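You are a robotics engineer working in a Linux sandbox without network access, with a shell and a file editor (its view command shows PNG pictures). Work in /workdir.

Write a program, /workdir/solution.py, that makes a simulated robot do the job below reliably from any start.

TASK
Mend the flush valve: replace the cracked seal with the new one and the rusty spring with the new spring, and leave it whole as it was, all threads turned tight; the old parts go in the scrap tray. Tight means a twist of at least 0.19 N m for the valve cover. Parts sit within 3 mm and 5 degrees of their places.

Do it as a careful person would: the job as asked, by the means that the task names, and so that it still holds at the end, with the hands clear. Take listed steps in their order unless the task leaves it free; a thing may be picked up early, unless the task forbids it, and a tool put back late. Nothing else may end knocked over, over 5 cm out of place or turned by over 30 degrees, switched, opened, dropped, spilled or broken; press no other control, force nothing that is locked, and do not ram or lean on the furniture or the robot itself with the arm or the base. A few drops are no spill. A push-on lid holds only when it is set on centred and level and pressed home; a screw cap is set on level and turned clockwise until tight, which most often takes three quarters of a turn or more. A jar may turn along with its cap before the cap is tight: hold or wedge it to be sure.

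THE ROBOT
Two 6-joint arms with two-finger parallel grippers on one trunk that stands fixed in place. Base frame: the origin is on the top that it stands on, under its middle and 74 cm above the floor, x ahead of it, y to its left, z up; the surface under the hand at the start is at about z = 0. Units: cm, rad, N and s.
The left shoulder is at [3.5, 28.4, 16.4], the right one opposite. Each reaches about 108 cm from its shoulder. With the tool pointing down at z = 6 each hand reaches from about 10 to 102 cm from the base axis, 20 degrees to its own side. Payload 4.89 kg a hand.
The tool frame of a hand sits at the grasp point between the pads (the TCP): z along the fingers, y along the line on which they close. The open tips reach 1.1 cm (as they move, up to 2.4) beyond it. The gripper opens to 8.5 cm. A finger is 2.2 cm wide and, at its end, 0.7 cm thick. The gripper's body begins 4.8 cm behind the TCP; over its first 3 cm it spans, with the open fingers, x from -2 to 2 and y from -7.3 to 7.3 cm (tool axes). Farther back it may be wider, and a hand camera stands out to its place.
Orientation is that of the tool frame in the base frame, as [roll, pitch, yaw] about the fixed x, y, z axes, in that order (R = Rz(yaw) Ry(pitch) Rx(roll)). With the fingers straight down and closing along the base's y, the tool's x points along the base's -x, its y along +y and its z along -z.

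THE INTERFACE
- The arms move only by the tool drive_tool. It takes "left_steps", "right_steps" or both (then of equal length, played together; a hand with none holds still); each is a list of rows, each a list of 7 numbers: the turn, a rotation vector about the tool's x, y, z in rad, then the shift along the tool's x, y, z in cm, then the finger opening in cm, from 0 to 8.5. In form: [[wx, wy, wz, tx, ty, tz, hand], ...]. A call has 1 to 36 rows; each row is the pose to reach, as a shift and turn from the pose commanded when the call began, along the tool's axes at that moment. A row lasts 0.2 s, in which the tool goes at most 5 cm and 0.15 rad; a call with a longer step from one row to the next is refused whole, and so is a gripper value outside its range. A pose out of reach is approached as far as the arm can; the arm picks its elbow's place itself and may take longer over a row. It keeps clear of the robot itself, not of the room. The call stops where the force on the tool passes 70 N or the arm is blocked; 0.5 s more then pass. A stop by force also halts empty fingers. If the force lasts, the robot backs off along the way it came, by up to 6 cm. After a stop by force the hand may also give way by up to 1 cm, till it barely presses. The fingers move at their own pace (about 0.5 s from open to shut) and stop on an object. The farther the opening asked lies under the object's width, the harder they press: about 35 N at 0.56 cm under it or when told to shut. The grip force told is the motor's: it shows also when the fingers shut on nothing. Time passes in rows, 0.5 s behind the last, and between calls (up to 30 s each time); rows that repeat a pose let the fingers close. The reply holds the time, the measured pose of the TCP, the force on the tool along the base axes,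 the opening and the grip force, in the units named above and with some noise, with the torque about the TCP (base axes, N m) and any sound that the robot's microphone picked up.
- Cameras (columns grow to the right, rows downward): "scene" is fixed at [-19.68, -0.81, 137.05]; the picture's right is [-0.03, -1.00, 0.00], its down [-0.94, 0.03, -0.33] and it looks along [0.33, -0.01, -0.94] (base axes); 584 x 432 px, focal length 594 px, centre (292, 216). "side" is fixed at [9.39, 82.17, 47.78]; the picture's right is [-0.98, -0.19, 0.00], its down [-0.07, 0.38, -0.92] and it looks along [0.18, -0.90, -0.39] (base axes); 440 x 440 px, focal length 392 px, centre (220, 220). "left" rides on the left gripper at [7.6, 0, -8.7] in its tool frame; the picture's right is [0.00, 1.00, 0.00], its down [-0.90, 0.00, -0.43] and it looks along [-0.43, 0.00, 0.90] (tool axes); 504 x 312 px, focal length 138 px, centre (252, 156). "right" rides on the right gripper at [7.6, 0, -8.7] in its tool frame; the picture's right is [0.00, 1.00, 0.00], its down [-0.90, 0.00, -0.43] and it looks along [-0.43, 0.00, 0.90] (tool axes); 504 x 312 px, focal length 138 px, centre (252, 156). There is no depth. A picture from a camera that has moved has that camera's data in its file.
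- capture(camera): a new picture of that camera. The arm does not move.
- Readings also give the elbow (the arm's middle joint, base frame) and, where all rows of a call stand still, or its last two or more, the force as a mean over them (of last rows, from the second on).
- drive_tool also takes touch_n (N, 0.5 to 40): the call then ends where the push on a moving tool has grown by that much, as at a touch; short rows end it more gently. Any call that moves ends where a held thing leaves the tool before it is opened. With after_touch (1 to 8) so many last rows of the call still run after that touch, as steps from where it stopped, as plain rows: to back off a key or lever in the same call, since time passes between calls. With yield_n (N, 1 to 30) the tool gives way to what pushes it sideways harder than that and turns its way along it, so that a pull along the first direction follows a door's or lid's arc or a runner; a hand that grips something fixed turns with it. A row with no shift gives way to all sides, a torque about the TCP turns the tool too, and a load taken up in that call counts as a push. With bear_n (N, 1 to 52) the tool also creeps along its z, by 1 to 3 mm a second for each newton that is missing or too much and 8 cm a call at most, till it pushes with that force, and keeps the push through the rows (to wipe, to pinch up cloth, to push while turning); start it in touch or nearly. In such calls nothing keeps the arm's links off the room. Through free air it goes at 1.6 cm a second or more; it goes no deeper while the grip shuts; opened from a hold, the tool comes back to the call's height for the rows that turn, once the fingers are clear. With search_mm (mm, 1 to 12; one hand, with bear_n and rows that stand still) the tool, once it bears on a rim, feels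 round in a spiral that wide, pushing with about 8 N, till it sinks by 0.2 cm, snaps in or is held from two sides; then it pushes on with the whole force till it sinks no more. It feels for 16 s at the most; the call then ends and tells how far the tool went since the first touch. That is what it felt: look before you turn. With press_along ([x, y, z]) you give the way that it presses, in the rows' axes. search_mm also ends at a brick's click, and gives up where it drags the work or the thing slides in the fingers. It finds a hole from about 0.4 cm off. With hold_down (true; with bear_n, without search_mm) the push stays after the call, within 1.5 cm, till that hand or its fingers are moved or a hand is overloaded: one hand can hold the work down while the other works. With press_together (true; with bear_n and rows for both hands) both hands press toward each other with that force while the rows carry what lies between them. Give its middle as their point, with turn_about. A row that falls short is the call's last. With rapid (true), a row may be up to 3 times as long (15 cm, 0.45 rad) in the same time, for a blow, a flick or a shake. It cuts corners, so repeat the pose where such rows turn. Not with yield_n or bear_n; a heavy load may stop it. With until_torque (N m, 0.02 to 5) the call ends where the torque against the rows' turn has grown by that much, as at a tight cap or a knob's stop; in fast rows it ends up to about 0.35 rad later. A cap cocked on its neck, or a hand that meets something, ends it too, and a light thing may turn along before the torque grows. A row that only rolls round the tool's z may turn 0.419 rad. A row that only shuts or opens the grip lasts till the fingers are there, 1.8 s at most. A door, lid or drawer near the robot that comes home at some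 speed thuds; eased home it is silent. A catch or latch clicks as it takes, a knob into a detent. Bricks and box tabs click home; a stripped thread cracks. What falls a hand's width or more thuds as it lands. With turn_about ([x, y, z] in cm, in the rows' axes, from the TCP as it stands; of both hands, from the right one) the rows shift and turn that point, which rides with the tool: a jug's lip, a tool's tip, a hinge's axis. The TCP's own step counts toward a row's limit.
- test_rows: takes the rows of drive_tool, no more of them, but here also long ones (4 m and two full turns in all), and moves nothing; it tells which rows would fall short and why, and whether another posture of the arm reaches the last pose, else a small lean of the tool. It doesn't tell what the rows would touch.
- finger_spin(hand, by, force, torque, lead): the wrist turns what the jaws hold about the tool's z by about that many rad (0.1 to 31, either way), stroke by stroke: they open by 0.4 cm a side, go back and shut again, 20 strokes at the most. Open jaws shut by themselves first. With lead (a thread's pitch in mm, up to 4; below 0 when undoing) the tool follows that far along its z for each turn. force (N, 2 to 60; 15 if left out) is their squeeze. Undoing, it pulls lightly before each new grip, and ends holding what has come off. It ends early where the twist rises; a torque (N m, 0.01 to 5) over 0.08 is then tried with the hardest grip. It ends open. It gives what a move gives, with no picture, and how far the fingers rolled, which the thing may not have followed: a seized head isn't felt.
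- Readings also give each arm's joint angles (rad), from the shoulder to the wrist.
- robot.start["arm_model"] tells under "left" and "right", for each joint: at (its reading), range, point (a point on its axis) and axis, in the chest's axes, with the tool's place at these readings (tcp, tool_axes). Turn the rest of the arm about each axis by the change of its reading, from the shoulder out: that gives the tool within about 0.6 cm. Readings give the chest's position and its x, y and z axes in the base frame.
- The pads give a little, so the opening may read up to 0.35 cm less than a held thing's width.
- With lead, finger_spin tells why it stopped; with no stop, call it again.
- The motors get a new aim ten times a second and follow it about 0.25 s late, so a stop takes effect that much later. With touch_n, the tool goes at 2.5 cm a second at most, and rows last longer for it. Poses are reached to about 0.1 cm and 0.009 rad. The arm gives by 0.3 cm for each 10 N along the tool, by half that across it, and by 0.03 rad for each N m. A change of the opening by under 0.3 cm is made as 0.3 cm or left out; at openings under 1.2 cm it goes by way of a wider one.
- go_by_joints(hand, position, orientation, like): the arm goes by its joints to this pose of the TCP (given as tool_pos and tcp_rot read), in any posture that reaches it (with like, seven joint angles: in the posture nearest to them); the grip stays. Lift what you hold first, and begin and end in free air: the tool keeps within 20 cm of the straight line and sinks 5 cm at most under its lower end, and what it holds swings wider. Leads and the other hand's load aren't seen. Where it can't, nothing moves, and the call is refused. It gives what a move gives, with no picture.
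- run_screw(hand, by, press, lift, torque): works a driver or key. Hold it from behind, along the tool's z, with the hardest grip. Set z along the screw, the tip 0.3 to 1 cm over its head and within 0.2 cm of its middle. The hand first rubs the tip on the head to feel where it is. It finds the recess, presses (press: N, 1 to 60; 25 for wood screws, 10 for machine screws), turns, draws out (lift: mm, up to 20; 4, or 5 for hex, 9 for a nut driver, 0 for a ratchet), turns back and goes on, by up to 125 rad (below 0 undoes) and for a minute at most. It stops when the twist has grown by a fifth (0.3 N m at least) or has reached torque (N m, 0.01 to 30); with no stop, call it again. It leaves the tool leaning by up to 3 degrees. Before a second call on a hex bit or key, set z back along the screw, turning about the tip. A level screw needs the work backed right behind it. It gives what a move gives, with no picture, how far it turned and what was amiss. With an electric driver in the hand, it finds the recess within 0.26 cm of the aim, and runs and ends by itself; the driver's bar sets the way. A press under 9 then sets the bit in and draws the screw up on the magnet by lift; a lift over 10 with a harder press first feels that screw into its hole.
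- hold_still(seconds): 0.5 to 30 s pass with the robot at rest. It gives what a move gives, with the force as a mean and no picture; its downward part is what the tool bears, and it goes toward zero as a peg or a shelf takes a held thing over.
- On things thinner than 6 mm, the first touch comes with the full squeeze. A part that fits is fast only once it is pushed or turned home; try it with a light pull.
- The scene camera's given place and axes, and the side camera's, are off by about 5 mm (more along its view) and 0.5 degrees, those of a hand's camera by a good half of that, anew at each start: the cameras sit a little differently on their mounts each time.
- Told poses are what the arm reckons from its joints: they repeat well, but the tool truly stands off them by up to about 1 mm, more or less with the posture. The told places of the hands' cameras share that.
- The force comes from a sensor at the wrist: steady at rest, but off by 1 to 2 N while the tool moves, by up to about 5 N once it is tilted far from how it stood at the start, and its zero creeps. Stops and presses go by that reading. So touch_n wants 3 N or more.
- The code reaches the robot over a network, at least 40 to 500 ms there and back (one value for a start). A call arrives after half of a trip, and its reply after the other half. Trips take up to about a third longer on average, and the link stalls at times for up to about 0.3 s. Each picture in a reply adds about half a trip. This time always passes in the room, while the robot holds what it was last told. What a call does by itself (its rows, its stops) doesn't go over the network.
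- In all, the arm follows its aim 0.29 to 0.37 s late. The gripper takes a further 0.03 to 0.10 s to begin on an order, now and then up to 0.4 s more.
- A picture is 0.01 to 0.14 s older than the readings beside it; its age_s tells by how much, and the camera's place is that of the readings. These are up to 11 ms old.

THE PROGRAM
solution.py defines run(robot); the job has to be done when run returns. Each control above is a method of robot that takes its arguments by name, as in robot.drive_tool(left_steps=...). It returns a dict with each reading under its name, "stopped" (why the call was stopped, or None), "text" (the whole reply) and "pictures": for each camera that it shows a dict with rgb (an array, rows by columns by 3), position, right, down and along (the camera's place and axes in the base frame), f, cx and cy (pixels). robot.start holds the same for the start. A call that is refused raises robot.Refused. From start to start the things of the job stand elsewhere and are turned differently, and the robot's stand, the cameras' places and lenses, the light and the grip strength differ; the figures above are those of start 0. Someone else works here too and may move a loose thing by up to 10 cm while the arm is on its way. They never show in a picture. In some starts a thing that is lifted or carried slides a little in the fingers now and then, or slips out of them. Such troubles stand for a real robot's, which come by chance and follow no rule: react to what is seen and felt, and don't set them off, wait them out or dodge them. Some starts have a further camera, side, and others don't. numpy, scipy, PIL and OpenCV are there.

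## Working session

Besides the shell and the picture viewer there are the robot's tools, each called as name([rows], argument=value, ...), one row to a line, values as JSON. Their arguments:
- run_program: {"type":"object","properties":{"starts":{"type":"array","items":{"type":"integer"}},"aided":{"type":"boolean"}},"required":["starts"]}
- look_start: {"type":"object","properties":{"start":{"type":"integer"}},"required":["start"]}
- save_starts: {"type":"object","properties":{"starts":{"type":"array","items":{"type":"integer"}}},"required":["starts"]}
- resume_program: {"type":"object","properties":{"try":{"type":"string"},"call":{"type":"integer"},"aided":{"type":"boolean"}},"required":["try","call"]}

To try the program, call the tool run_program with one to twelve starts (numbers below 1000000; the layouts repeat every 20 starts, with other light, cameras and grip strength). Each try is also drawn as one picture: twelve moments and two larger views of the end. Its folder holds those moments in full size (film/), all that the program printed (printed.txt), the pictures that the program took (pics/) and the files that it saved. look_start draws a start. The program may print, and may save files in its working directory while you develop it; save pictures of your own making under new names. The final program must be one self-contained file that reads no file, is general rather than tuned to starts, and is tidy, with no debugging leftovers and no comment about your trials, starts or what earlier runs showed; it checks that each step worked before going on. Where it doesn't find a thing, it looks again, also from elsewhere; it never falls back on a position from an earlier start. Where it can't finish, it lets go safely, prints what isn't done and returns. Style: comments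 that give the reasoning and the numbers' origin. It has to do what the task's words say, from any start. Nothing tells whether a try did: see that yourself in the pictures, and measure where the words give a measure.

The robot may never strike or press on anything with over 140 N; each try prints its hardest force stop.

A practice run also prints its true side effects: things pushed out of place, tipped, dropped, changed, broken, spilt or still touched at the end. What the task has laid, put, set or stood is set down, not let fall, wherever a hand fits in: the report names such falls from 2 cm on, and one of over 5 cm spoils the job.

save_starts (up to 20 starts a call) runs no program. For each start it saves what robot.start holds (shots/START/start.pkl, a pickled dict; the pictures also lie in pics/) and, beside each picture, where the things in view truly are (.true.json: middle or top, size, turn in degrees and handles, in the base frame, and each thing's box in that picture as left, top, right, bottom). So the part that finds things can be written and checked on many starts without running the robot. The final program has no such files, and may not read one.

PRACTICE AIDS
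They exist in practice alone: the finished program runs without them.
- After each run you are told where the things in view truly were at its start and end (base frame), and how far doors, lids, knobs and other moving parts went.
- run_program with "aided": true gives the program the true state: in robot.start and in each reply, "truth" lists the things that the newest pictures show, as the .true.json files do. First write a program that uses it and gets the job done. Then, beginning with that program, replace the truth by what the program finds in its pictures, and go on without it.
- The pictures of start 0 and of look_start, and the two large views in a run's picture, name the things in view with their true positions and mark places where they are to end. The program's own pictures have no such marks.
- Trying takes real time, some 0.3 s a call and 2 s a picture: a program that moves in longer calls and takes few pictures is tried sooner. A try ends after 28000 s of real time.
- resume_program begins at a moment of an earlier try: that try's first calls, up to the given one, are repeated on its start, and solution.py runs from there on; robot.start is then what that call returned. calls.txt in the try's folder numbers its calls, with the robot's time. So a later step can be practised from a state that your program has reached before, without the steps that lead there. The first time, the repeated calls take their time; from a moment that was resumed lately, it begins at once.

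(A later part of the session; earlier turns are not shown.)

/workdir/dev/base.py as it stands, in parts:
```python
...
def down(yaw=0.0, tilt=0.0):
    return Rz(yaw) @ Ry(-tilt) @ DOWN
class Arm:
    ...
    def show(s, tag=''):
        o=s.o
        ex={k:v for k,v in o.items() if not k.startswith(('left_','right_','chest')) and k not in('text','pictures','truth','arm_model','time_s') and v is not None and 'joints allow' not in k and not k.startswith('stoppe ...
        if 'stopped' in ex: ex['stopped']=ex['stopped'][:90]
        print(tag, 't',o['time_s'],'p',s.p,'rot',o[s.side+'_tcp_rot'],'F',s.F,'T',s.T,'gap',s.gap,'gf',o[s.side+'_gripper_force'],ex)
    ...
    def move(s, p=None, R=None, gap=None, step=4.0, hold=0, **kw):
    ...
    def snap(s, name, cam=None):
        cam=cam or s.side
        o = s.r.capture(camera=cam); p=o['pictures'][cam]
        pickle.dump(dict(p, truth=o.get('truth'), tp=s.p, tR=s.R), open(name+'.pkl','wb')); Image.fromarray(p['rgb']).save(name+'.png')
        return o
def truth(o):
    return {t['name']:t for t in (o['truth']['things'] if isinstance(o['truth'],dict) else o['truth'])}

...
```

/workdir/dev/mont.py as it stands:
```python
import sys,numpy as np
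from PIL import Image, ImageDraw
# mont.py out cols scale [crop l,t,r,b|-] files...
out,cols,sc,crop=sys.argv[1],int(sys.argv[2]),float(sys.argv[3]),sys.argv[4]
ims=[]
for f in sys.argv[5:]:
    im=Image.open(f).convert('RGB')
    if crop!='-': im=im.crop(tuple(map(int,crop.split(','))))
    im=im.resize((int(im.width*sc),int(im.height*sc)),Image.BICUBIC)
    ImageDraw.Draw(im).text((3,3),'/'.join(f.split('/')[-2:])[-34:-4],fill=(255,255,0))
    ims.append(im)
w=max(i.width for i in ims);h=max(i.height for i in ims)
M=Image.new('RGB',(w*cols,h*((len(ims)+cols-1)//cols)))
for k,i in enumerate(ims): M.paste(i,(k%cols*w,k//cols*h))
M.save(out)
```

```bash
cd /workdir; R=runs/008_start1; cut -c1-200 $R/printed.txt | head -42; rm pics/m.png; python3 dev/mont.py pics/m.png 5 3 197,135,307,235 $R/{retainer,rusty,strainer,piston,cracked}0.png $R/{retainer,rusty,strainer,piston,cracked}1.png $R/{retainer,rusty,strainer,piston,cracked}2.png $R/top?.png
```

```text
begin t 182.3 p [24.24 -5.07 14.53] rot [3.14, -0.005, 0.706] F [0.3 0.8 0. ] T [-0.11  0.07 -0.01] gap 8.53 gf 0.1 {}
      valve cover [37.9, 8.0, 4.2] [5.6, 5.5, 8.3] yaw -155.0 tilt 0 [0.0, 8.3] {}
      push button [40.1, -5.1, 1.2] [3.4, 3.4, 2.3] yaw -97.0 tilt 0 [0.0, 2.3] {}
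[0.784, -0.232, 0.0, 1.972, 1.747, 1.573, -3.063]
[0.784, -0.225, 0.0, 1.965, 1.738, 1.573, 0.778]
gap 8.5 tilt 0 z err 0.039403025990581764 F 0.0
gap 5.5 tilt 0 z err 0.020417078099918662 F 0.7
gap 3.8 tilt 0 z err -0.008262554570961811 F 1.2
gap 1.8 tilt 0 z err 0.05072747845967651 F -0.19999999999999998
gap 8.5 tilt -1.1 z err 0.052770771451739584 F 0.5
gap 5.5 tilt -1.1 z err 0.03859996210043004 F 0.10000000000000009
gap 3.8 tilt -1.1 z err 0.02899741474460571 F -0.6
gap 1.8 tilt -1.1 z err 0.019999936870952695 F 0.7999999999999999
retainer at t 242.7 p [25.03 -5.02 16.72] rot [3.135, -0.665, -3.138] F [-0.4  0.1 -1.7] T [-0.02  0.09  0.04] gap 3.99 gf 0.1 {}
grip t 244.3 p [25.03 -5.02 16.72] rot [3.135, -0.665, -3.138] F [-0.2  0.2 -1.6] T [-0.03  0.09  0.05] gap 2.6 gf 21.8 {}
      spring retainer [24.3, -5.0, 14.5] [2.6, 2.5, 1.0] yaw -90.0 tilt 0 [14.0, 15.0] {}
pull t 246.4 p [25.05 -5.03 17.29] rot [3.135, -0.665, -3.138] F [-0.2  0.3 -1.6] T [-0.05  0.11  0.06] gap 2.6 gf 21.8 {}
      spring retainer [24.3, -5.0, 15.1] [2.6, 2.5, 1.0] yaw -90.0 tilt 0 [14.6, 15.6] {}
off t 248.7 p [25.   -4.98 20.86] rot [-3.134, -0.661, 3.136] F [-0.8  0.2 -1.8] T [-0.03  0.05  0.05] gap 2.6 gf 21.5 {}
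      spring retainer [24.2, -5.0, 18.7] [2.6, 2.5, 1.0] yaw -90.0 tilt 1 [18.1, 19.2] {}
set t 255.6 p [ 36.81 -21.95   2.73] rot [3.142, -0.662, 3.136] F [-0.5  0.2 -1.1] T [-0.02  0.05  0.05] gap 2.6 gf 22.1 {'stopped': 'stopped in row 12 (right hand): the force on the tool changed by a
      spring retainer [36.0, -22.0, 0.5] [2.6, 2.5, 1.0] yaw -90.0 tilt 0 [0.0, 1.0] {}
rusty at t 264.8 p [25.08 -4.93 15.13] rot [-3.142, -0.665, -3.14] F [-1.2  0.7 -1.4] T [-0.07 -0.02  0.09] gap 3.32 gf 0.0 {}
grip t 266.4 p [25.08 -4.93 15.13] rot [-3.142, -0.665, -3.14] F [-1.   0.5 -1.2] T [-0.05  0.01  0.07] gap 1.91 gf 21.7 {}
      rusty spring [24.3, -5.0, 13.0] [1.9, 1.8, 2.0] yaw -90.0 tilt 0 [12.0, 14.0] {}
pull t 268.3 p [25.1  -4.97 15.77] rot [-3.142, -0.665, -3.14] F [-0.8 -0.2 -1.6] T [0.02 0.03 0.01] gap 1.91 gf 22.2 {}
      rusty spring [24.3, -5.0, 13.6] [1.9, 1.8, 2.0] yaw -90.0 tilt 0 [12.6, 14.6] {}
off t 271.0 p [25.05 -5.01 20.83] rot [-3.142, -0.665, -3.14] F [-0.8  0.1 -1.5] T [0.   0.02 0.04] gap 1.91 gf 21.8 {}
      rusty spring [24.3, -5.0, 18.7] [1.9, 1.8, 2.0] yaw -90.0 tilt 0 [17.7, 19.7] {}
set t 277.6 p [ 36.83 -30.96   3.14] rot [-3.14, -0.663, 3.14] F [-0.5  0.1 -1.2] T [-0.03  0.05  0.05] gap 1.91 gf 21.8 {'stopped': 'stopped in row 8 (right hand): the force on the tool changed by as
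      rusty spring [36.1, -31.0, 1.0] [1.9, 1.8, 2.0] yaw -90.0 tilt 0 [0.0, 2.0] {}
strainer at t 288.1 p [24.94 -4.97 13.57] rot [-3.142, -0.669, -3.14] F [-1.1  0.1 -1.2] T [-0.01 -0.03  0.04] gap 4.56 gf 0.1 {}
grip t 289.7 p [24.94 -4.97 13.58] rot [-3.142, -0.669, -3.14] F [-0.8  0.1 -0.9] T [-0.02 -0.02  0.04] gap 3.19 gf 21.7 {}
      strainer [24.3, -5.0, 11.5] [3.2, 3.0, 1.1] yaw -90.0 tilt 0 [10.9, 12.0] {}
pull t 291.6 p [24.91 -4.99 14.24] rot [-3.142, -0.669, -3.14] F [-0.6  0.2 -1.8] T [-0.02  0.06  0.03] gap 3.19 gf 22.0 {}
      strainer [24.2, -5.0, 12.1] [3.2, 3.0, 1.1] yaw -90.0 tilt 0 [11.6, 12.7] {}
off t 295.0 p [25.01 -5.   20.77] rot [3.14, -0.667, 3.135] F [-0.6  0.1 -1.7] T [-0.01  0.06  0.03] gap 3.19 gf 22.4 {}
      strainer [24.3, -5.0, 18.6] [3.2, 3.0, 1.1] yaw -91.0 tilt 0 [18.1, 19.2] {}
set t 301.9 p [ 29.71 -23.94   2.7 ] rot [3.14, -0.66, -3.142] F [-0.2 -0.3 -1. ] T [0.02 0.06 0.02] gap 3.19 gf 21.3 {'stopped': 'stopped in row 13 (right hand): the force on the tool changed by as m
      strainer [29.0, -24.0, 0.6] [3.2, 3.0, 1.1] yaw -90.0 tilt 0 [0.0, 1.1] {}
piston at t 312.0 p [25.01 -4.99 12.19] rot [-3.142, -0.668, 3.14] F [-0.8  0.2 -1. ] T [-0.04 -0.03  0.05] gap 5.0 gf 0.0 {}
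grip t 313.6 p [25.01 -4.99 12.21] rot [3.137, -0.665, -3.14] F [-0.8 -0.6 -1.2] T [ 0.03  0.   -0.01] gap 3.67 gf 22.0 {}
```

View /workdir/pics/m.png

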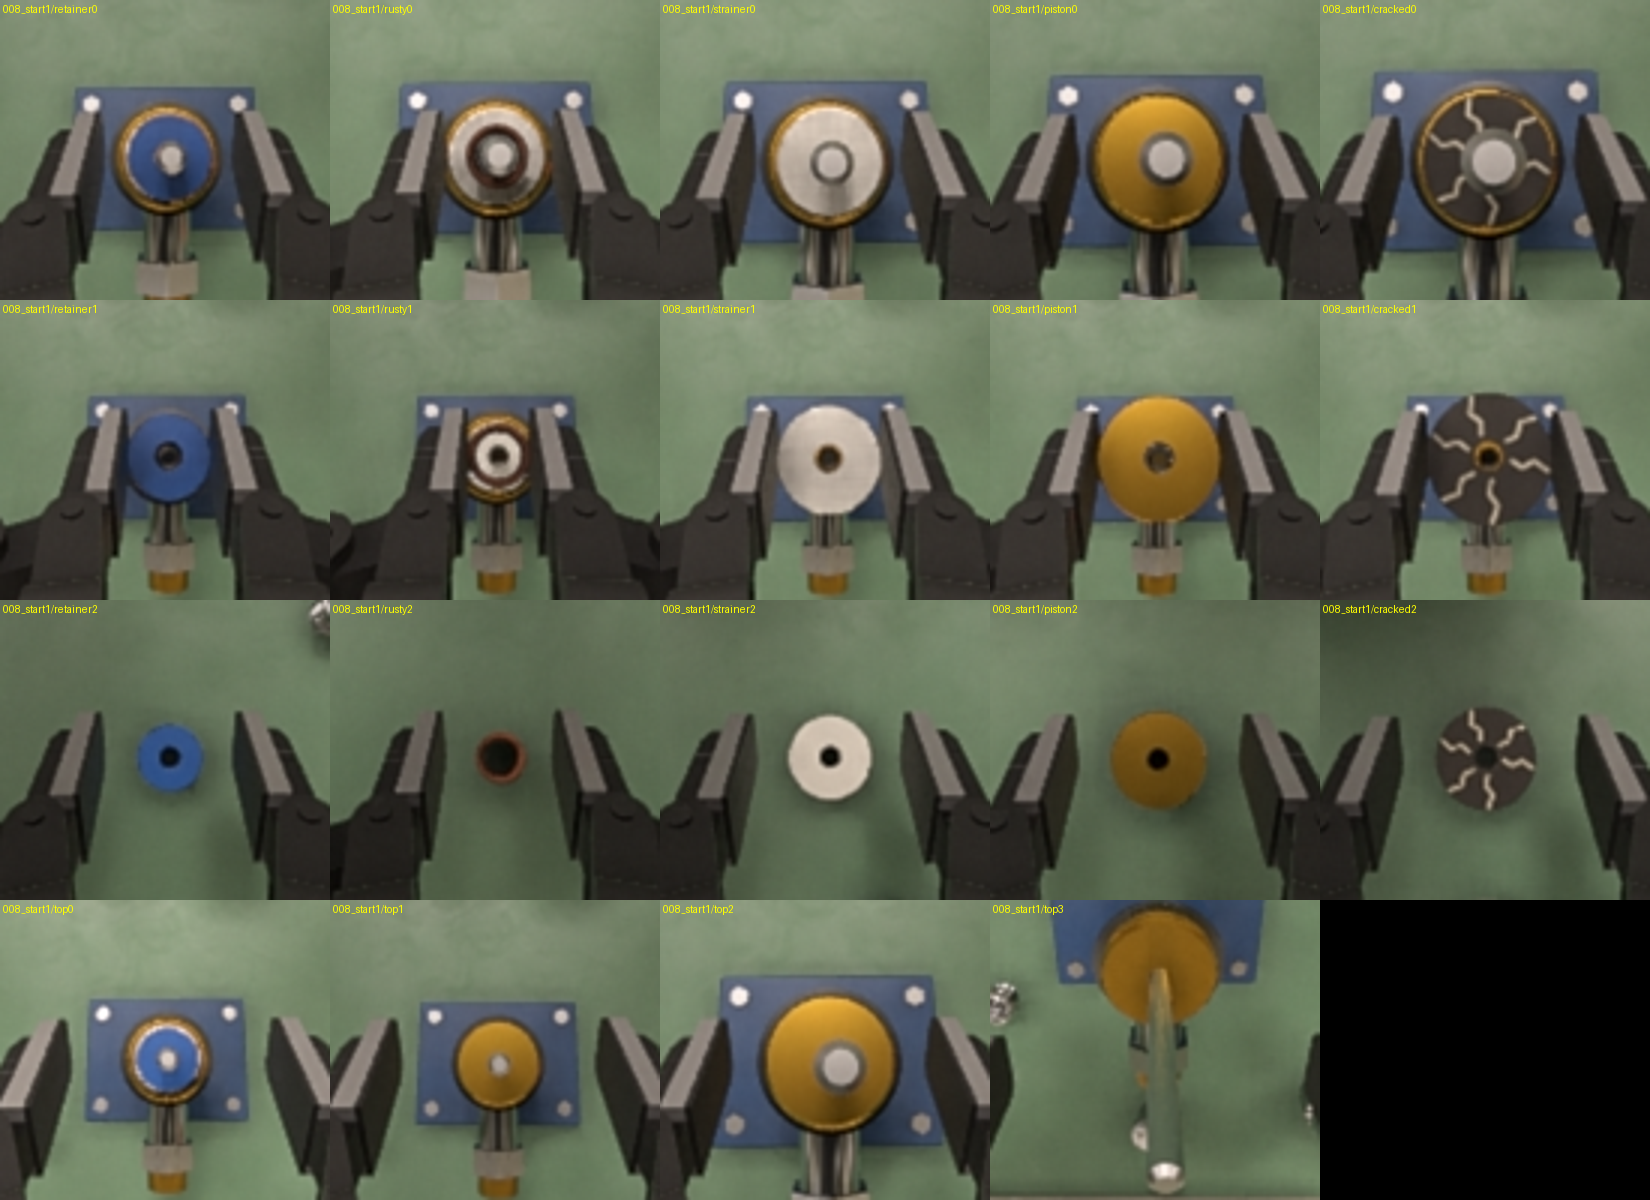

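```bash
cd /workdir; cat > dev/a1.py <<'EOF'
import pickle,numpy as np,cv2,glob
from scipy.spatial.transform import Rotation as Rot
from scipy.optimize import least_squares
from scipy import ndimage as ndi
np.set_printoptions(precision=3, suppress=True, linewidth=160)
for s in range(6):
    d=pickle.load(open(f'shots/{s}/start.pkl','rb'))
    for h in('left','right'):
        p=d['pictures'][h]; R=Rot.from_euler('xyz',d[h+'_tcp_rot']).as_matrix()
        print(s,h,R.T@(p['position']-d[h+'_tool_pos']),R.T@p['along'],R.T@p['right'])
def axes(p): return np.array([p['right'],p['down'],p['along']])
def proj(p,X,c=np.zeros(8)):
    x=(Rot.from_rotvec(c[:3]).as_matrix()@(axes(p)@(X-p['position']).T)).T-c[3:6]
    n=x[:,:2]/x[:,2:]
    n=n*(1+c[6]+c[7]*(n**2).sum(1,keepdims=True))
    return n*p['f']+[p['cx']-.5,p['cy']-.5]
def bolts(m): return np.array([[24.3+m[3]+i*m[0],-5+m[4]+j*m[1],m[2]] for i in(-1,1) for j in(-1,1)])
obs=[]
m0=[3.4,4.6,0.9,0,0]
for f in sorted(glob.glob('runs/00[4568]_*/*.pkl')):
    p=pickle.load(open(f,'rb'))
    if p['f']>200: continue
    g=p['rgb'].astype(float)
    R=p['tR']
    for k,(u,v) in enumerate(proj(p,bolts(m0))):
        if not(10<u<494 and 10<v<300): continue
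        a=g[...,0]; dog=ndi.gaussian_filter(a,1.5)-ndi.gaussian_filter(a,3)
        i,j=int(v),int(u); w=dog[i-4:i+5,j-4:j+5]; di,dj=np.unravel_index(w.argmax(),w.shape); i+=di-4;j+=dj-4
        r=0.5*p['f']/((bolts(m0)[k]-p['position'])@p['along'])
        yy,xx=np.mgrid[i-8:i+9,j-8:j+9]; rr=np.hypot(yy-i,xx-j)
        if yy.min()<0 or yy.max()>311 or xx.min()<0 or xx.max()>503: continue
        ring=(rr>r+1)&(rr<r+2.2); c=g[yy,xx]
        if np.mean(c[ring][:,2]>c[ring][:,1]*1.1)<0.9 or w.max()<10: continue
        wt=np.clip(c[...,0]-np.median(c[ring][:,0])-20,0,None)*(rr<r+1.3)
        obs.append((p,k,np.array([(wt*xx).sum(),(wt*yy).sum()])/wt.sum(),f))
print(len(obs))
for free in (0,1):
    def res(x):
        c=x[:8].copy(); c[6:]*=free
        return np.concatenate([proj(p,bolts(x[8:]),c)[k]-uv for p,k,uv,f in obs]+[x[:3]/0.005*.1,x[3:6]/0.3*.1,x[6:8]])
    r=least_squares(res,np.r_[np.zeros(8),m0],loss='soft_l1',f_scale=0.2)
    print(r.x,np.median(abs(r.fun)),r.fun.std())
o=np.array([p['tR'].T@(p['position']-p['tp']) for p,k,uv,f in obs]); print(o.mean(0),o.std(0))
EOF
python3 dev/a1.py; head -1 runs/005_start1/printed.txt | cut -c1-150
```

```text
0 left [ 7.632 -0.039 -8.875] [-0.429 -0.001  0.903] [-0.001  1.     0.   ]
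0 right [ 7.583  0.001 -8.685] [-0.429 -0.     0.903] [-0.  1.  0.]
1 left [ 7.67   0.046 -8.84 ] [-0.429 -0.002  0.903] [-0.     1.     0.002]
1 right [ 7.65 -0.03 -8.67] [-0.429  0.001  0.903] [-0.     1.    -0.001]
2 left [ 7.67 -0.04 -8.84] [-0.431  0.001  0.902] [ 0.001  1.    -0.   ]
2 right [ 7.603 -0.044 -8.685] [-0.43   0.     0.903] [ 0.  1. -0.]
3 left [ 7.58  -0.052 -8.85 ] [-0.43   0.     0.903] [-0.  1. -0.]
3 right [ 7.62   0.013 -8.68 ] [-0.43   0.001  0.903] [ 0.001  1.    -0.   ]
4 left [ 7.58 -0.04 -8.85] [-0.431  0.002  0.902] [ 0.002  1.    -0.001]
4 right [ 7.643  0.057 -8.675] [-0.431 -0.     0.902] [0. 1. 0.]
5 left [ 7.57  0.01 -8.87] [-0.429  0.001  0.903] [ 0.001  1.    -0.001]
5 right [ 7.65   0.022 -8.69 ] [-0.428  0.002  0.904] [ 0.001  1.    -0.002]
41
[ 0.001 -0.005 -0.004 -0.181 -0.116  0.234  0.     0.     3.298  4.793  1.062 -0.075 -0.034] 0.058969177418354946 0.1065247556448034
[ 0.001 -0.004 -0.004 -0.161 -0.133  0.359 -0.005 -0.001  3.301  4.796  1.056 -0.075 -0.034] 0.05669885964410071 0.10024859755270112
[ 7.651 -0.028 -8.671] [0.032 0.03  0.017]
touch t 28.2 p [40.07 -5.04  2.33] rot [-3.139, 0.004, 3.142] F [0.7 0.4 1.4] T [-0.05  0.08  0.01] gap 3.32 gf 21.5 {'stopped': "stopped in row 8 (ri
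```

```bash
cd /workdir; cat > dev/e6.py <<'EOF'
def run(robot):
    T=truth(robot.start); t0=time.time(); print('T0',t0%10000)
    l=Arm(robot,'left'); l.move([48,29,50])
    a=Arm(robot,'right')
    v=np.array(T['valve cover']['centre'])*[1,1,0]
    a.move([28,v[1],30],down()); a.snap('o0')
    def test(*ps):
        rows=[[*Rot.from_matrix(a.R.T@R).as_rotvec(),*(a.R.T@(np.array(p)-a.p)),6.0] for p,R in ps]
        t=time.time(); o=robot.test_rows(right_steps=[list(map(float,r)) for r in rows]); 
        print([list(np.round(p,1)) for p,R in ps][-1:],{k:v for k,v in o.items() if k not in('truth','text')},round(time.time()-t,2))
    test(([25,0,25],down()))
    for x in (16,13,10,6,0): test(([x,0,30],down()))
    for x in (16,13,10,7): test(([x+8,0,3],down(1.57)),([x,0,3],down(1.57)))
    R=down(0,-np.radians(38))
    for n in ('new seal','new spring','scrap'):
        c=np.array(T[n].get('centre',T[n].get('top'))); test((c+[0,0,25],R),(c+[0,0,2.5],R))
    try: a.rows([[0,0,0.41,0,0,0.013,8.5],[0,0,0.82,0,0,0.026,8.5]]); a.show('roll')
    except robot.Refused as e: print('refused',e)
    a.move(v+[0.7,0,24],R); a.snap('o1')
    print('T1',time.time()%10000)
EOF
cat dev/base.py dev/e6.py > solution.py
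```

```text
(no output)
```

run_program(starts=[0,15,16,10], aided=true)

```text
start 0: the program ran to its end; ended at 8 s after 19 calls; force stops 0; side effects: none; picture: runs/009_start0/film.png
truly, at the start (base frame, cm): new seal middle [9.9, -20.9, 0.5], turned 164.0 degrees; new spring middle [16.2, -30.9, 1.0], turned -36.0 degrees; valve cover middle [19.3, 0.0, 11.5], turned -90.0 degrees; push button middle [19.3, 0.0, 17.6], turned -90.0 degrees; scrap top [22.8, 27.0, 0.4], turned -90.0 degrees; leaflet middle [44.5, -13.8, 13.3], turned -108.0 degrees
truly, at the end (base frame, cm): new seal middle [9.9, -20.9, 0.5], turned 164.0 degrees; new spring middle [16.2, -30.9, 1.0], turned -36.0 degrees; valve cover middle [19.3, 0.0, 11.5], turned -90.0 degrees; push button middle [19.3, 0.0, 17.6], turned -90.0 degrees; scrap top [22.8, 27.0, 0.4], turned -90.0 degrees; leaflet middle [44.5, -13.8, 13.3], turned -108.0 degrees; scrap tray middle [22.8, 27.0, 1.5], turned -90.0 degrees
T0 69.80007553100586
[[np.int64(25), np.int64(0), np.int64(25)]] {'stopped': None, 'every row is in reach': '', 'pictures': {}} 0.22
[[np.int64(16), np.int64(0), np.int64(30)]] {'stopped': None, 'every row is in reach': '', 'pictures': {}} 0.13
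[[np.int64(13), np.int64(0), np.int64(30)]] {'stopped': None, 'every row is in reach': '', 'pictures': {}} 0.11
[[np.int64(10), np.int64(0), np.int64(30)]] {'stopped': None, 'every row is in reach': '', 'pictures': {}} 0.13
[[np.int64(6), np.int64(0), np.int64(30)]] {'stopped': None, 'every row is in reach': '', 'pictures': {}} 0.17
[[np.int64(0), np.int64(0), np.int64(30)]] {'stopped': None, 'right hand would fall short': "row 1 (row 1: the arm would meet the robot's body; short by 4.2 cm and 0.0 rad; no clear posture reaches the last pose from here; it does with the tool turned by [-0.524, 0.0, 0.0] rad about the base axes)", 'pictures': {}} 0.23
[[np.int64(16), np.int64(0), np.int64(3)]] {'stopped': None, 'every row is in reach': '', 'pictures': {}} 0.16
[[np.int64(13), np.int64(0), np.int64(3)]] {'stopped': None, 'every row is in reach': '', 'pictures': {}} 0.17
[[np.int64(10), np.int64(0), np.int64(3)]] {'stopped': None, 'right hand would fall short': "row 2 (row 2: the arm would meet the robot's body; short by 1.1 cm and 0.0 rad; no clear posture reaches the last pose from here)", 'pictures': {}} 0.27
[[np.int64(7), np.int64(0), np.int64(3)]] {'stopped': None, 'right hand would fall short': "row 2 (row 2: the arm would meet the robot's body; short by 4.1 cm and 0.0 rad; no clear posture reaches the last pose from here)", 'pictures': {}} 0.28
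[[np.float64(9.9), np.float64(-20.9), np.float64(3.0)]] {'stopped': None, 'right hand would fall short': "row 2 (row 2: the arm would meet the robot's body; short by 16.9 cm and 0.0 rad; another posture of the arm reaches the last pose)", 'pictures': {}} 0.29
[[np.float64(16.2), np.float64(-30.9), np.float64(3.5)]] {'stopped': None, 'right hand would fall short': "row 2 (row 2: the arm would meet the robot's body; short by 16.6 cm and 0.0 rad; no clear posture reaches the last pose from here; it does with the tool turned by [-0.209, 0.0, 0.157] rad about the base axes)", 'pictures': {}} 0.29
[[np.float64(22.8), np.float64(27.0), np.float64(2.9)]] {'stopped': None, 'every row is in reach': '', 'pictures': {}} 0.17
roll t 5.3 p [27.93 -0.03 29.96] rot [3.141, 0.0, 2.318] F [-0.1 -0.1  0. ] T [ 0.01 -0.01  0.01] gap 8.51 gf 0.1 {}
T1 80.72004961967468

start 15: the program ran to its end; ended at 10 s after 19 calls; force stops 0; side effects: none; picture: runs/009_start15/film.png
truly, at the start (base frame, cm): new seal middle [5.0, 11.4, 0.5], turned 12.0 degrees; new spring middle [21.3, -7.3, 1.0], turned -84.0 degrees; valve cover middle [14.3, 5.0, 11.5], turned -90.0 degrees; push button middle [14.3, 5.0, 17.6], turned -90.0 degrees; scrap top [17.8, 32.0, 0.4], turned -90.0 degrees
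truly, at the end (base frame, cm): new seal middle [5.0, 11.4, 0.5], turned 12.0 degrees; new spring middle [21.3, -7.3, 1.0], turned -84.0 degrees; valve cover middle [14.3, 5.0, 11.5], turned -90.0 degrees; push button middle [14.3, 5.0, 17.6], turned -90.0 degrees; scrap top [17.8, 32.0, 0.4], turned -90.0 degrees; leaflet middle [46.3, 14.2, 13.3], turned -86.0 degrees; scrap tray middle [17.8, 32.0, 1.5], turned -90.0 degrees
T0 67.9224181175232
[[np.int64(25), np.int64(0), np.int64(25)]] {'stopped': None, 'every row is in reach': '', 'pictures': {}} 0.22
[[np.int64(16), np.int64(0), np.int64(30)]] {'stopped': None, 'every row is in reach': '', 'pictures': {}} 0.13
[[np.int64(13), np.int64(0), np.int64(30)]] {'stopped': None, 'every row is in reach': '', 'pictures': {}} 0.16
[[np.int64(10), np.int64(0), np.int64(30)]] {'stopped': None, 'every row is in reach': '', 'pictures': {}} 0.15
[[np.int64(6), np.int64(0), np.int64(30)]] {'stopped': None, 'every row is in reach': '', 'pictures': {}} 0.15
[[np.int64(0), np.int64(0), np.int64(30)]] {'stopped': None, 'right hand would fall short': "row 1 (row 1: the arm would meet the robot's body; short by 4.4 cm and 0.0 rad; no clear posture reaches the last pose from here; it does with the tool turned by [-0.524, 0.0, 0.0] rad about the base axes)", 'pictures': {}} 0.19
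[[np.int64(16), np.int64(0), np.int64(3)]] {'stopped': None, 'every row is in reach': '', 'pictures': {}} 0.16
[[np.int64(13), np.int64(0), np.int64(3)]] {'stopped': None, 'every row is in reach': '', 'pictures': {}} 0.16
[[np.int64(10), np.int64(0), np.int64(3)]] {'stopped': None, 'right hand would fall short': "row 2 (row 2: the arm would meet the robot's body; short by 1.0 cm and 0.0 rad; no clear posture reaches the last pose from here)", 'pictures': {}} 0.29
[[np.int64(7), np.int64(0), np.int64(3)]] {'stopped': None, 'right hand would fall short': "row 2 (row 2: the arm would meet the robot's body; short by 4.0 cm and 0.0 rad; no clear posture reaches the last pose from here)", 'pictures': {}} 0.27
[[np.float64(5.0), np.float64(11.4), np.float64(3.0)]] {'stopped': None, 'every row is in reach': '', 'pictures': {}} 0.16
[[np.float64(21.3), np.float64(-7.3), np.float64(3.5)]] {'stopped': None, 'every row is in reach': '', 'pictures': {}} 0.16
[[np.float64(17.8), np.float64(32.0), np.float64(2.9)]] {'stopped': None, 'every row is in reach': '', 'pictures': {}} 0.2
roll t 7.3 p [28.    4.99 30.  ] rot [-3.14, 0.0, 2.323] F [ 0.  -0.5  0.3] T [ 0.06 -0.02  0.  ] gap 8.53 gf 0.0 {}
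T1 81.37700128555298

start 16: the program ran to its end; ended at 14 s after 19 calls; force stops 0; side effects: none; picture: runs/009_start16/film.png
truly, at the start (base frame, cm): new seal middle [25.6, 21.9, 0.5], turned -78.0 degrees; new spring middle [10.5, 8.3, 1.0], turned 60.0 degrees; valve cover middle [25.7, 5.0, 11.5], turned 90.0 degrees; push button middle [25.7, 5.0, 17.6], turned 90.0 degrees; scrap top [22.2, -22.0, 0.4], turned 90.0 degrees
truly, at the end (base frame, cm): new seal middle [25.6, 21.9, 0.5], turned -78.0 degrees; new spring middle [10.5, 8.3, 1.0], turned 60.0 degrees; valve cover middle [25.7, 5.0, 11.5], turned 90.0 degrees; push button middle [25.7, 5.0, 17.6], turned 90.0 degrees; scrap top [22.2, -22.0, 0.4], turned 90.0 degrees; scrap tray middle [22.2, -22.0, 1.5], turned 90.0 degrees; leaflet middle [-16.4, 7.3, 13.3], turned 89.0 degrees
T0 70.86663174629211
[[np.int64(25), np.int64(0), np.int64(25)]] {'stopped': None, 'every row is in reach': '', 'pictures': {}} 0.57
[[np.int64(16), np.int64(0), np.int64(30)]] {'stopped': None, 'every row is in reach': '', 'pictures': {}} 0.39
[[np.int64(13), np.int64(0), np.int64(30)]] {'stopped': None, 'every row is in reach': '', 'pictures': {}} 0.33
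[[np.int64(10), np.int64(0), np.int64(30)]] {'stopped': None, 'every row is in reach': '', 'pictures': {}} 0.7
[[np.int64(6), np.int64(0), np.int64(30)]] {'stopped': None, 'every row is in reach': '', 'pictures': {}} 0.35
[[np.int64(0), np.int64(0), np.int64(30)]] {'stopped': None, 'right hand would fall short': "row 1 (row 1: the arm would meet the robot's body; short by 4.4 cm and 0.0 rad; no clear posture reaches the last pose from here; it does with the tool turned by [-0.524, 0.0, 0.0] rad about the base axes)", 'pictures': {}} 0.45
[[np.int64(16), np.int64(0), np.int64(3)]] {'stopped': None, 'every row is in reach': '', 'pictures': {}} 0.48
[[np.int64(13), np.int64(0), np.int64(3)]] {'stopped': None, 'every row is in reach': '', 'pictures': {}} 0.45
[[np.int64(10), np.int64(0), np.int64(3)]] {'stopped': None, 'right hand would fall short': "row 2 (row 2: the arm would meet the robot's body; short by 1.1 cm and 0.0 rad; no clear posture reaches the last pose from here)", 'pictures': {}} 0.42
[[np.int64(7), np.int64(0), np.int64(3)]] {'stopped': None, 'right hand would fall short': "row 2 (row 2: the arm would meet the robot's body; short by 4.1 cm and 0.0 rad; no clear posture reaches the last pose from here)", 'pictures': {}} 0.36
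[[np.float64(25.6), np.float64(21.9), np.float64(3.0)]] {'stopped': None, 'every row is in reach': '', 'pictures': {}} 0.28
[[np.float64(10.5), np.float64(8.3), np.float64(3.5)]] {'stopped': None, 'every row is in reach': '', 'pictures': {}} 0.39
[[np.float64(22.2), np.float64(-22.0), np.float64(2.9)]] {'stopped': None, 'every row is in reach': '', 'pictures': {}} 0.38
roll t 10.6 p [28.    5.07 29.98] rot [-3.14, 0.0, 2.32] F [ 0.7 -1.  -1.2] T [ 0.14  0.09 -0.03] gap 8.52 gf 0.0 {}
T1 86.2737832069397

start 10: the program ran to its end; ended at 12 s after 19 calls; force stops 0; side effects: none; picture: runs/009_start10/film.png
truly, at the start (base frame, cm): new seal middle [13.3, -15.0, 0.5], turned -151.0 degrees; new spring middle [30.6, -9.6, 1.0], turned -150.0 degrees; valve cover middle [24.3, -5.0, 11.5], turned -90.0 degrees; push button middle [24.3, -5.0, 17.6], turned -90.0 degrees; scrap top [27.8, 22.0, 0.4], turned -90.0 degrees; leaflet middle [57.9, -3.1, 13.3], turned -83.0 degrees; scrap tray middle [27.8, 22.0, 1.5], turned -90.0 degrees
truly, at the end (base frame, cm): new seal middle [13.3, -15.0, 0.5], turned -151.0 degrees; new spring middle [30.6, -9.6, 1.0], turned -150.0 degrees; valve cover middle [24.3, -5.0, 11.5], turned -90.0 degrees; push button middle [24.3, -5.0, 17.6], turned -90.0 degrees; scrap top [27.8, 22.0, 0.4], turned -90.0 degrees; scrap tray middle [27.8, 22.0, 1.5], turned -90.0 degrees; leaflet middle [57.9, -3.1, 13.3], turned -83.0 degrees
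T0 70.00424671173096
[[np.int64(25), np.int64(0), np.int64(25)]] {'stopped': None, 'every row is in reach': '', 'pictures': {}} 0.53
[[np.int64(16), np.int64(0), np.int64(30)]] {'stopped': None, 'every row is in reach': '', 'pictures': {}} 0.74
[[np.int64(13), np.int64(0), np.int64(30)]] {'stopped': None, 'every row is in reach': '', 'pictures': {}} 0.33
[[np.int64(10), np.int64(0), np.int64(30)]] {'stopped': None, 'every row is in reach': '', 'pictures': {}} 0.26
[[np.int64(6), np.int64(0), np.int64(30)]] {'stopped': None, 'every row is in reach': '', 'pictures': {}} 0.31
[[np.int64(0), np.int64(0), np.int64(30)]] {'stopped': None, 'right hand would fall short': "row 1 (row 1: the arm would meet the robot's body; short by 4.4 cm and 0.0 rad; no clear posture reaches the last pose from here; it does with the tool turned by [-0.524, 0.0, 0.0] rad about the base axes)", 'pictures': {}} 0.34
[[np.int64(16), np.int64(0), np.int64(3)]] {'stopped': None, 'every row is in reach': '', 'pictures': {}} 0.29
[[np.int64(13), np.int64(0), np.int64(3)]] {'stopped': None, 'every row is in reach': '', 'pictures': {}} 0.35
[[np.int64(10), np.int64(0), np.int64(3)]] {'stopped': None, 'right hand would fall short': "row 2 (row 2: the arm would meet the robot's body; short by 1.1 cm and 0.0 rad; no clear posture reaches the last pose from here)", 'pictures': {}} 0.4
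[[np.int64(7), np.int64(0), np.int64(3)]] {'stopped': None, 'right hand would fall short': "row 2 (row 2: the arm would meet the robot's body; short by 4.1 cm and 0.0 rad; no clear posture reaches the last pose from here)", 'pictures': {}} 0.31
[[np.float64(13.3), np.float64(-15.0), np.float64(3.0)]] {'stopped': None, 'every row is in reach': '', 'pictures': {}} 0.3
[[np.float64(30.6), np.float64(-9.6), np.float64(3.5)]] {'stopped': None, 'every row is in reach': '', 'pictures': {}} 0.23
[[np.float64(27.8), np.float64(22.0), np.float64(2.9)]] {'stopped': None, 'every row is in reach': '', 'pictures': {}} 0.26
roll t 9.2 p [27.98 -4.99 29.9 ] rot [3.141, 0.0, 2.318] F [0.1 0.4 0.3] T [-0.05  0.01  0.  ] gap 8.51 gf 0.1 {}
T1 84.98687767982483
```

```bash
cd /workdir; ls runs; grep -h "^T[01]" runs/0{09,1}*/printed.txt; sed 's/np.float64//g;s/np.int64//g' runs/*_start15/printed.txt | cut -c1-420; python3 dev/mont.py pics/m.png 2 1.4 0,0,504,250 runs/0{09,1}*/o1.png
```

```text
002_start1
003_start1
004_start1
005_start1
006_start1
007_start1
008_start1
009_start0
009_start10
009_start15
009_start16
T0 69.80007553100586
T1 80.72004961967468
T0 70.00424671173096
T1 84.98687767982483
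T0 67.9224181175232
T1 81.37700128555298
T0 70.86663174629211
T1 86.2737832069397
T0 67.9224181175232
[[(25), (0), (25)]] {'stopped': None, 'every row is in reach': '', 'pictures': {}} 0.22
[[(16), (0), (30)]] {'stopped': None, 'every row is in reach': '', 'pictures': {}} 0.13
[[(13), (0), (30)]] {'stopped': None, 'every row is in reach': '', 'pictures': {}} 0.16
[[(10), (0), (30)]] {'stopped': None, 'every row is in reach': '', 'pictures': {}} 0.15
[[(6), (0), (30)]] {'stopped': None, 'every row is in reach': '', 'pictures': {}} 0.15
[[(0), (0), (30)]] {'stopped': None, 'right hand would fall short': "row 1 (row 1: the arm would meet the robot's body; short by 4.4 cm and 0.0 rad; no clear posture reaches the last pose from here; it does with the tool turned by [-0.524, 0.0, 0.0] rad about the base axes)", 'pictures': {}} 0.19
[[(16), (0), (3)]] {'stopped': None, 'every row is in reach': '', 'pictures': {}} 0.16
[[(13), (0), (3)]] {'stopped': None, 'every row is in reach': '', 'pictures': {}} 0.16
[[(10), (0), (3)]] {'stopped': None, 'right hand would fall short': "row 2 (row 2: the arm would meet the robot's body; short by 1.0 cm and 0.0 rad; no clear posture reaches the last pose from here)", 'pictures': {}} 0.29
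[[(7), (0), (3)]] {'stopped': None, 'right hand would fall short': "row 2 (row 2: the arm would meet the robot's body; short by 4.0 cm and 0.0 rad; no clear posture reaches the last pose from here)", 'pictures': {}} 0.27
[[(5.0), (11.4), (3.0)]] {'stopped': None, 'every row is in reach': '', 'pictures': {}} 0.16
[[(21.3), (-7.3), (3.5)]] {'stopped': None, 'every row is in reach': '', 'pictures': {}} 0.16
[[(17.8), (32.0), (2.9)]] {'stopped': None, 'every row is in reach': '', 'pictures': {}} 0.2
roll t 7.3 p [28.    4.99 30.  ] rot [-3.14, 0.0, 2.323] F [ 0.  -0.5  0.3] T [ 0.06 -0.02  0.  ] gap 8.53 gf 0.0 {}
T1 81.37700128555298grep: runs/01*/printed.txt: No such file or directory
Traceback (most recent call last):
  File "/workdir/dev/mont.py", line 7, in <module>
    im=Image.open(f).convert('RGB')
       ~~~~~~~~~~^^^
FileNotFoundError: [Errno 2] No such file or directory: 'runs/01*/o1.png'
```

View /workdir/pics/m.png

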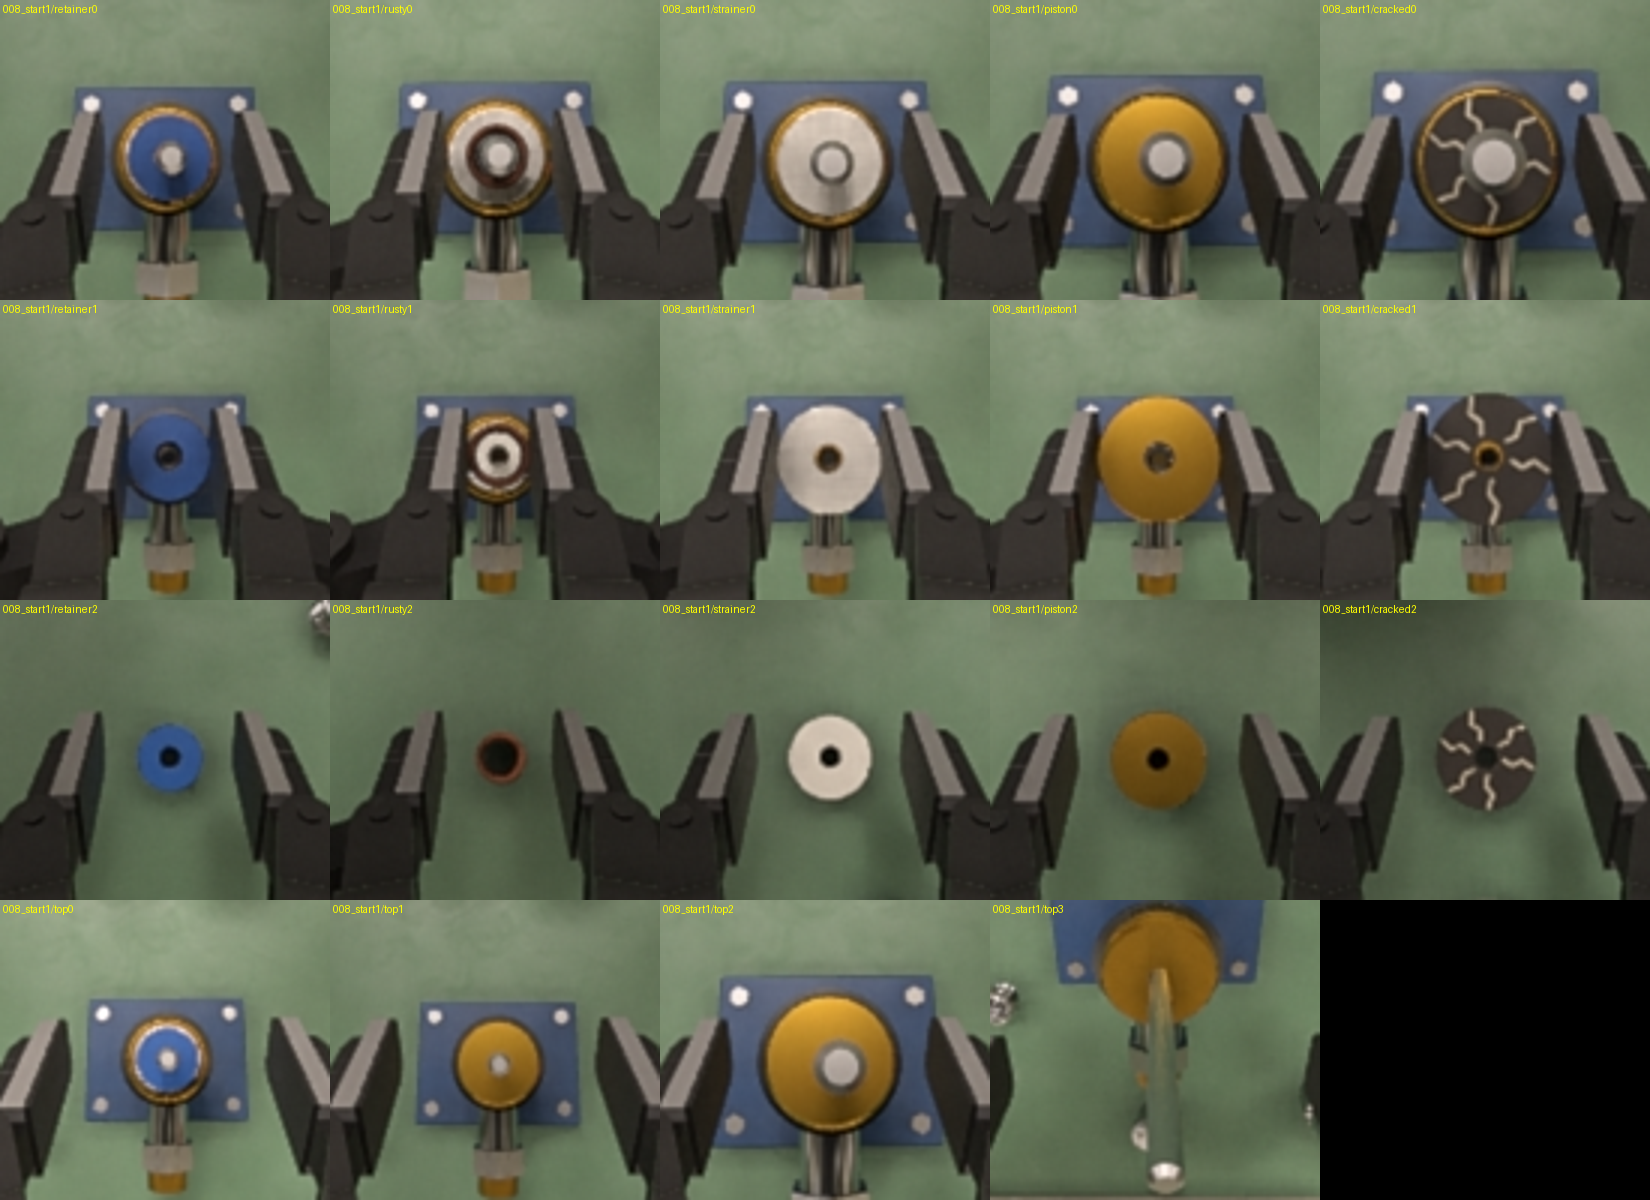

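```bash
cd /workdir; sed -i '1a import os\nif os.path.exists(sys.argv[1]): os.remove(sys.argv[1])' dev/mont.py; cat > dev/a2.py <<'EOF'
import pickle,numpy as np,cv2,glob,json
np.set_printoptions(precision=2, suppress=True, linewidth=160)
def axes(p): return np.array([p['right'],p['down'],p['along']])
def samp(p,X):
    x=(np.array(X,float).reshape(-1,3)-p['position'])@axes(p).T
    uv=np.round(x[:,:2]/x[:,2:]*p['f']+[p['cx']-.5,p['cy']-.5]).astype(int); h,w=p['rgb'].shape[:2]
    ok=(x[:,2]>0)&(uv[:,0]>=0)&(uv[:,0]<w)&(uv[:,1]>=0)&(uv[:,1]<(h if p['f']>200 else 200))
    c=np.log(p['rgb'][uv[ok,1],uv[ok,0]]+8.)
    return np.c_[c[:,0]-c[:,1],c[:,2]-c[:,1],c[:,1]]
G=np.array([[x,y,0] for x in range(5,50) for y in range(-45,45)])
S={}
def add(p,T,kind):
    g=samp(p,G); g=g[(g[:,0]<-.08)&(g[:,1]<-.05)]
    if len(g)<50: return
    m=np.median(g,0); S.setdefault(('mat',kind),[]).append(m); S.setdefault(('mat lo',kind),[]).append(np.percentile(g,2,axis=0)-m);S.setdefault(('mat hi',kind),[]).append(np.percentile(g,98,axis=0)-m)
    v=np.array(T['valve cover']['centre'])*[1,1,0]; s=np.array(T['new seal']['centre'])
    P={'plate':[v+[0,4.8,.8],v+[0,-4.8,.8],v+[1.5,-4.8,.8],v+[-1.5,4.8,.8],v+[-3.8,2.5,.8],v+[-3.8,-2.5,.8]],'seal':[s+[1.1,0,.5],s+[-1.1,0,.5],s+[0,1.1,.5]],'tray':[np.array(T['scrap']['top'])+[i,j,0] for i in(-3,0,3) for j in (-3,0,3)]}
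    if 'leaflet' in T: P['leaf']=[np.array(T['leaflet']['centre'])+[i,j,i] for i in(-3,0,3) for j in range(-12,12,2)]
    for k,X in P.items():
        c=samp(p,X)
        if len(c): S.setdefault((k,kind),[]).append(np.median(c,0)-m)
for s in range(20):
    d=pickle.load(open(f'shots/{s}/start.pkl','rb')); T={t['name']:t for t in json.load(open(f'shots/{s}/pics/000_scene.true.json'))['things']}
    for c in('scene','left','right'): add(d['pictures'][c],T,'scene' if c=='scene' else 'hand')
for k in sorted(S): print(k,len(S[k]),*[np.percentile(S[k],q,axis=0) for q in(10,50,90)])
for n,xy,z,r in (('retainer',(36,-22),1,.85),('rusty',(36.1,-31),2,.75),('strainer',(29,-24),1.1,1),('piston',(29,-33),1.4,1.1),('cracked',(22,-24),1,1.2)):
    p=pickle.load(open(f'runs/008_start1/{n}2.pkl','rb')); g=samp(p,G); m=np.median(g[(g[:,0]<-.08)&(g[:,1]<-.05)],0)
    print(n,np.median(samp(p,[[xy[0]+r*np.cos(a),xy[1]+.1+r*np.sin(a),z] for a in range(20)]),0)-m,m)
EOF
python3 dev/a2.py;  python3 dev/mont.py pics/m.png 2 1.4 0,0,504,250 runs/009*/o1.png
```

```text
('leaf', 'hand') 36 [0.21 0.12 0.45] [0.22 0.13 0.49] [0.23 0.14 0.54]
('leaf', 'scene') 18 [0.23 0.14 0.5 ] [0.24 0.14 0.55] [0.25 0.15 0.57]
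('mat', 'hand') 40 [-0.24 -0.22  4.72] [-0.21 -0.17  4.88] [-0.18 -0.13  5.  ]
('mat', 'scene') 20 [-0.27 -0.23  4.6 ] [-0.22 -0.19  4.7 ] [-0.19 -0.14  4.8 ]
('mat hi', 'hand') 40 [0.04 0.03 0.11] [0.06 0.05 0.14] [0.08 0.06 0.19]
('mat hi', 'scene') 20 [0.04 0.03 0.14] [0.05 0.05 0.18] [0.1  0.07 0.21]
('mat lo', 'hand') 40 [-0.04 -0.04 -0.49] [-0.03 -0.03 -0.35] [-0.03 -0.02 -0.25]
('mat lo', 'scene') 20 [-0.04 -0.05 -0.73] [-0.03 -0.04 -0.44] [-0.03 -0.03 -0.33]
('plate', 'hand') 29 [-0.04  0.25 -0.46] [ 0.05  0.37 -0.31] [ 0.08  0.4  -0.2 ]
('plate', 'scene') 20 [-0.05  0.39 -0.48] [-0.03  0.48 -0.43] [ 0.02  0.5  -0.36]
('seal', 'hand') 21 [ 1.1   0.03 -0.83] [ 1.16  0.05 -0.72] [ 1.22  0.08 -0.59]
('seal', 'scene') 20 [ 0.65  0.01 -0.86] [ 1.18  0.05 -0.64] [ 1.22  0.08 -0.45]
('tray', 'hand') 36 [ 0.7  -0.27 -0.25] [ 0.74 -0.21 -0.1 ] [ 0.8  -0.13 -0.05]
('tray', 'scene') 20 [ 0.68 -0.43 -0.28] [ 0.86 -0.4  -0.2 ] [ 0.88 -0.15  0.  ]
retainer [-0.34  0.7  -0.38] [-0.12 -0.22  4.88]
rusty [ 0.51 -0.07 -0.88] [-0.12 -0.23  4.88]
strainer [0.19 0.13 0.4 ] [-0.12 -0.22  4.9 ]
piston [ 0.43 -0.91 -0.53] [-0.11 -0.22  4.94]
cracked [ 0.25  0.1  -0.8 ] [-0.12 -0.22  4.86]
```

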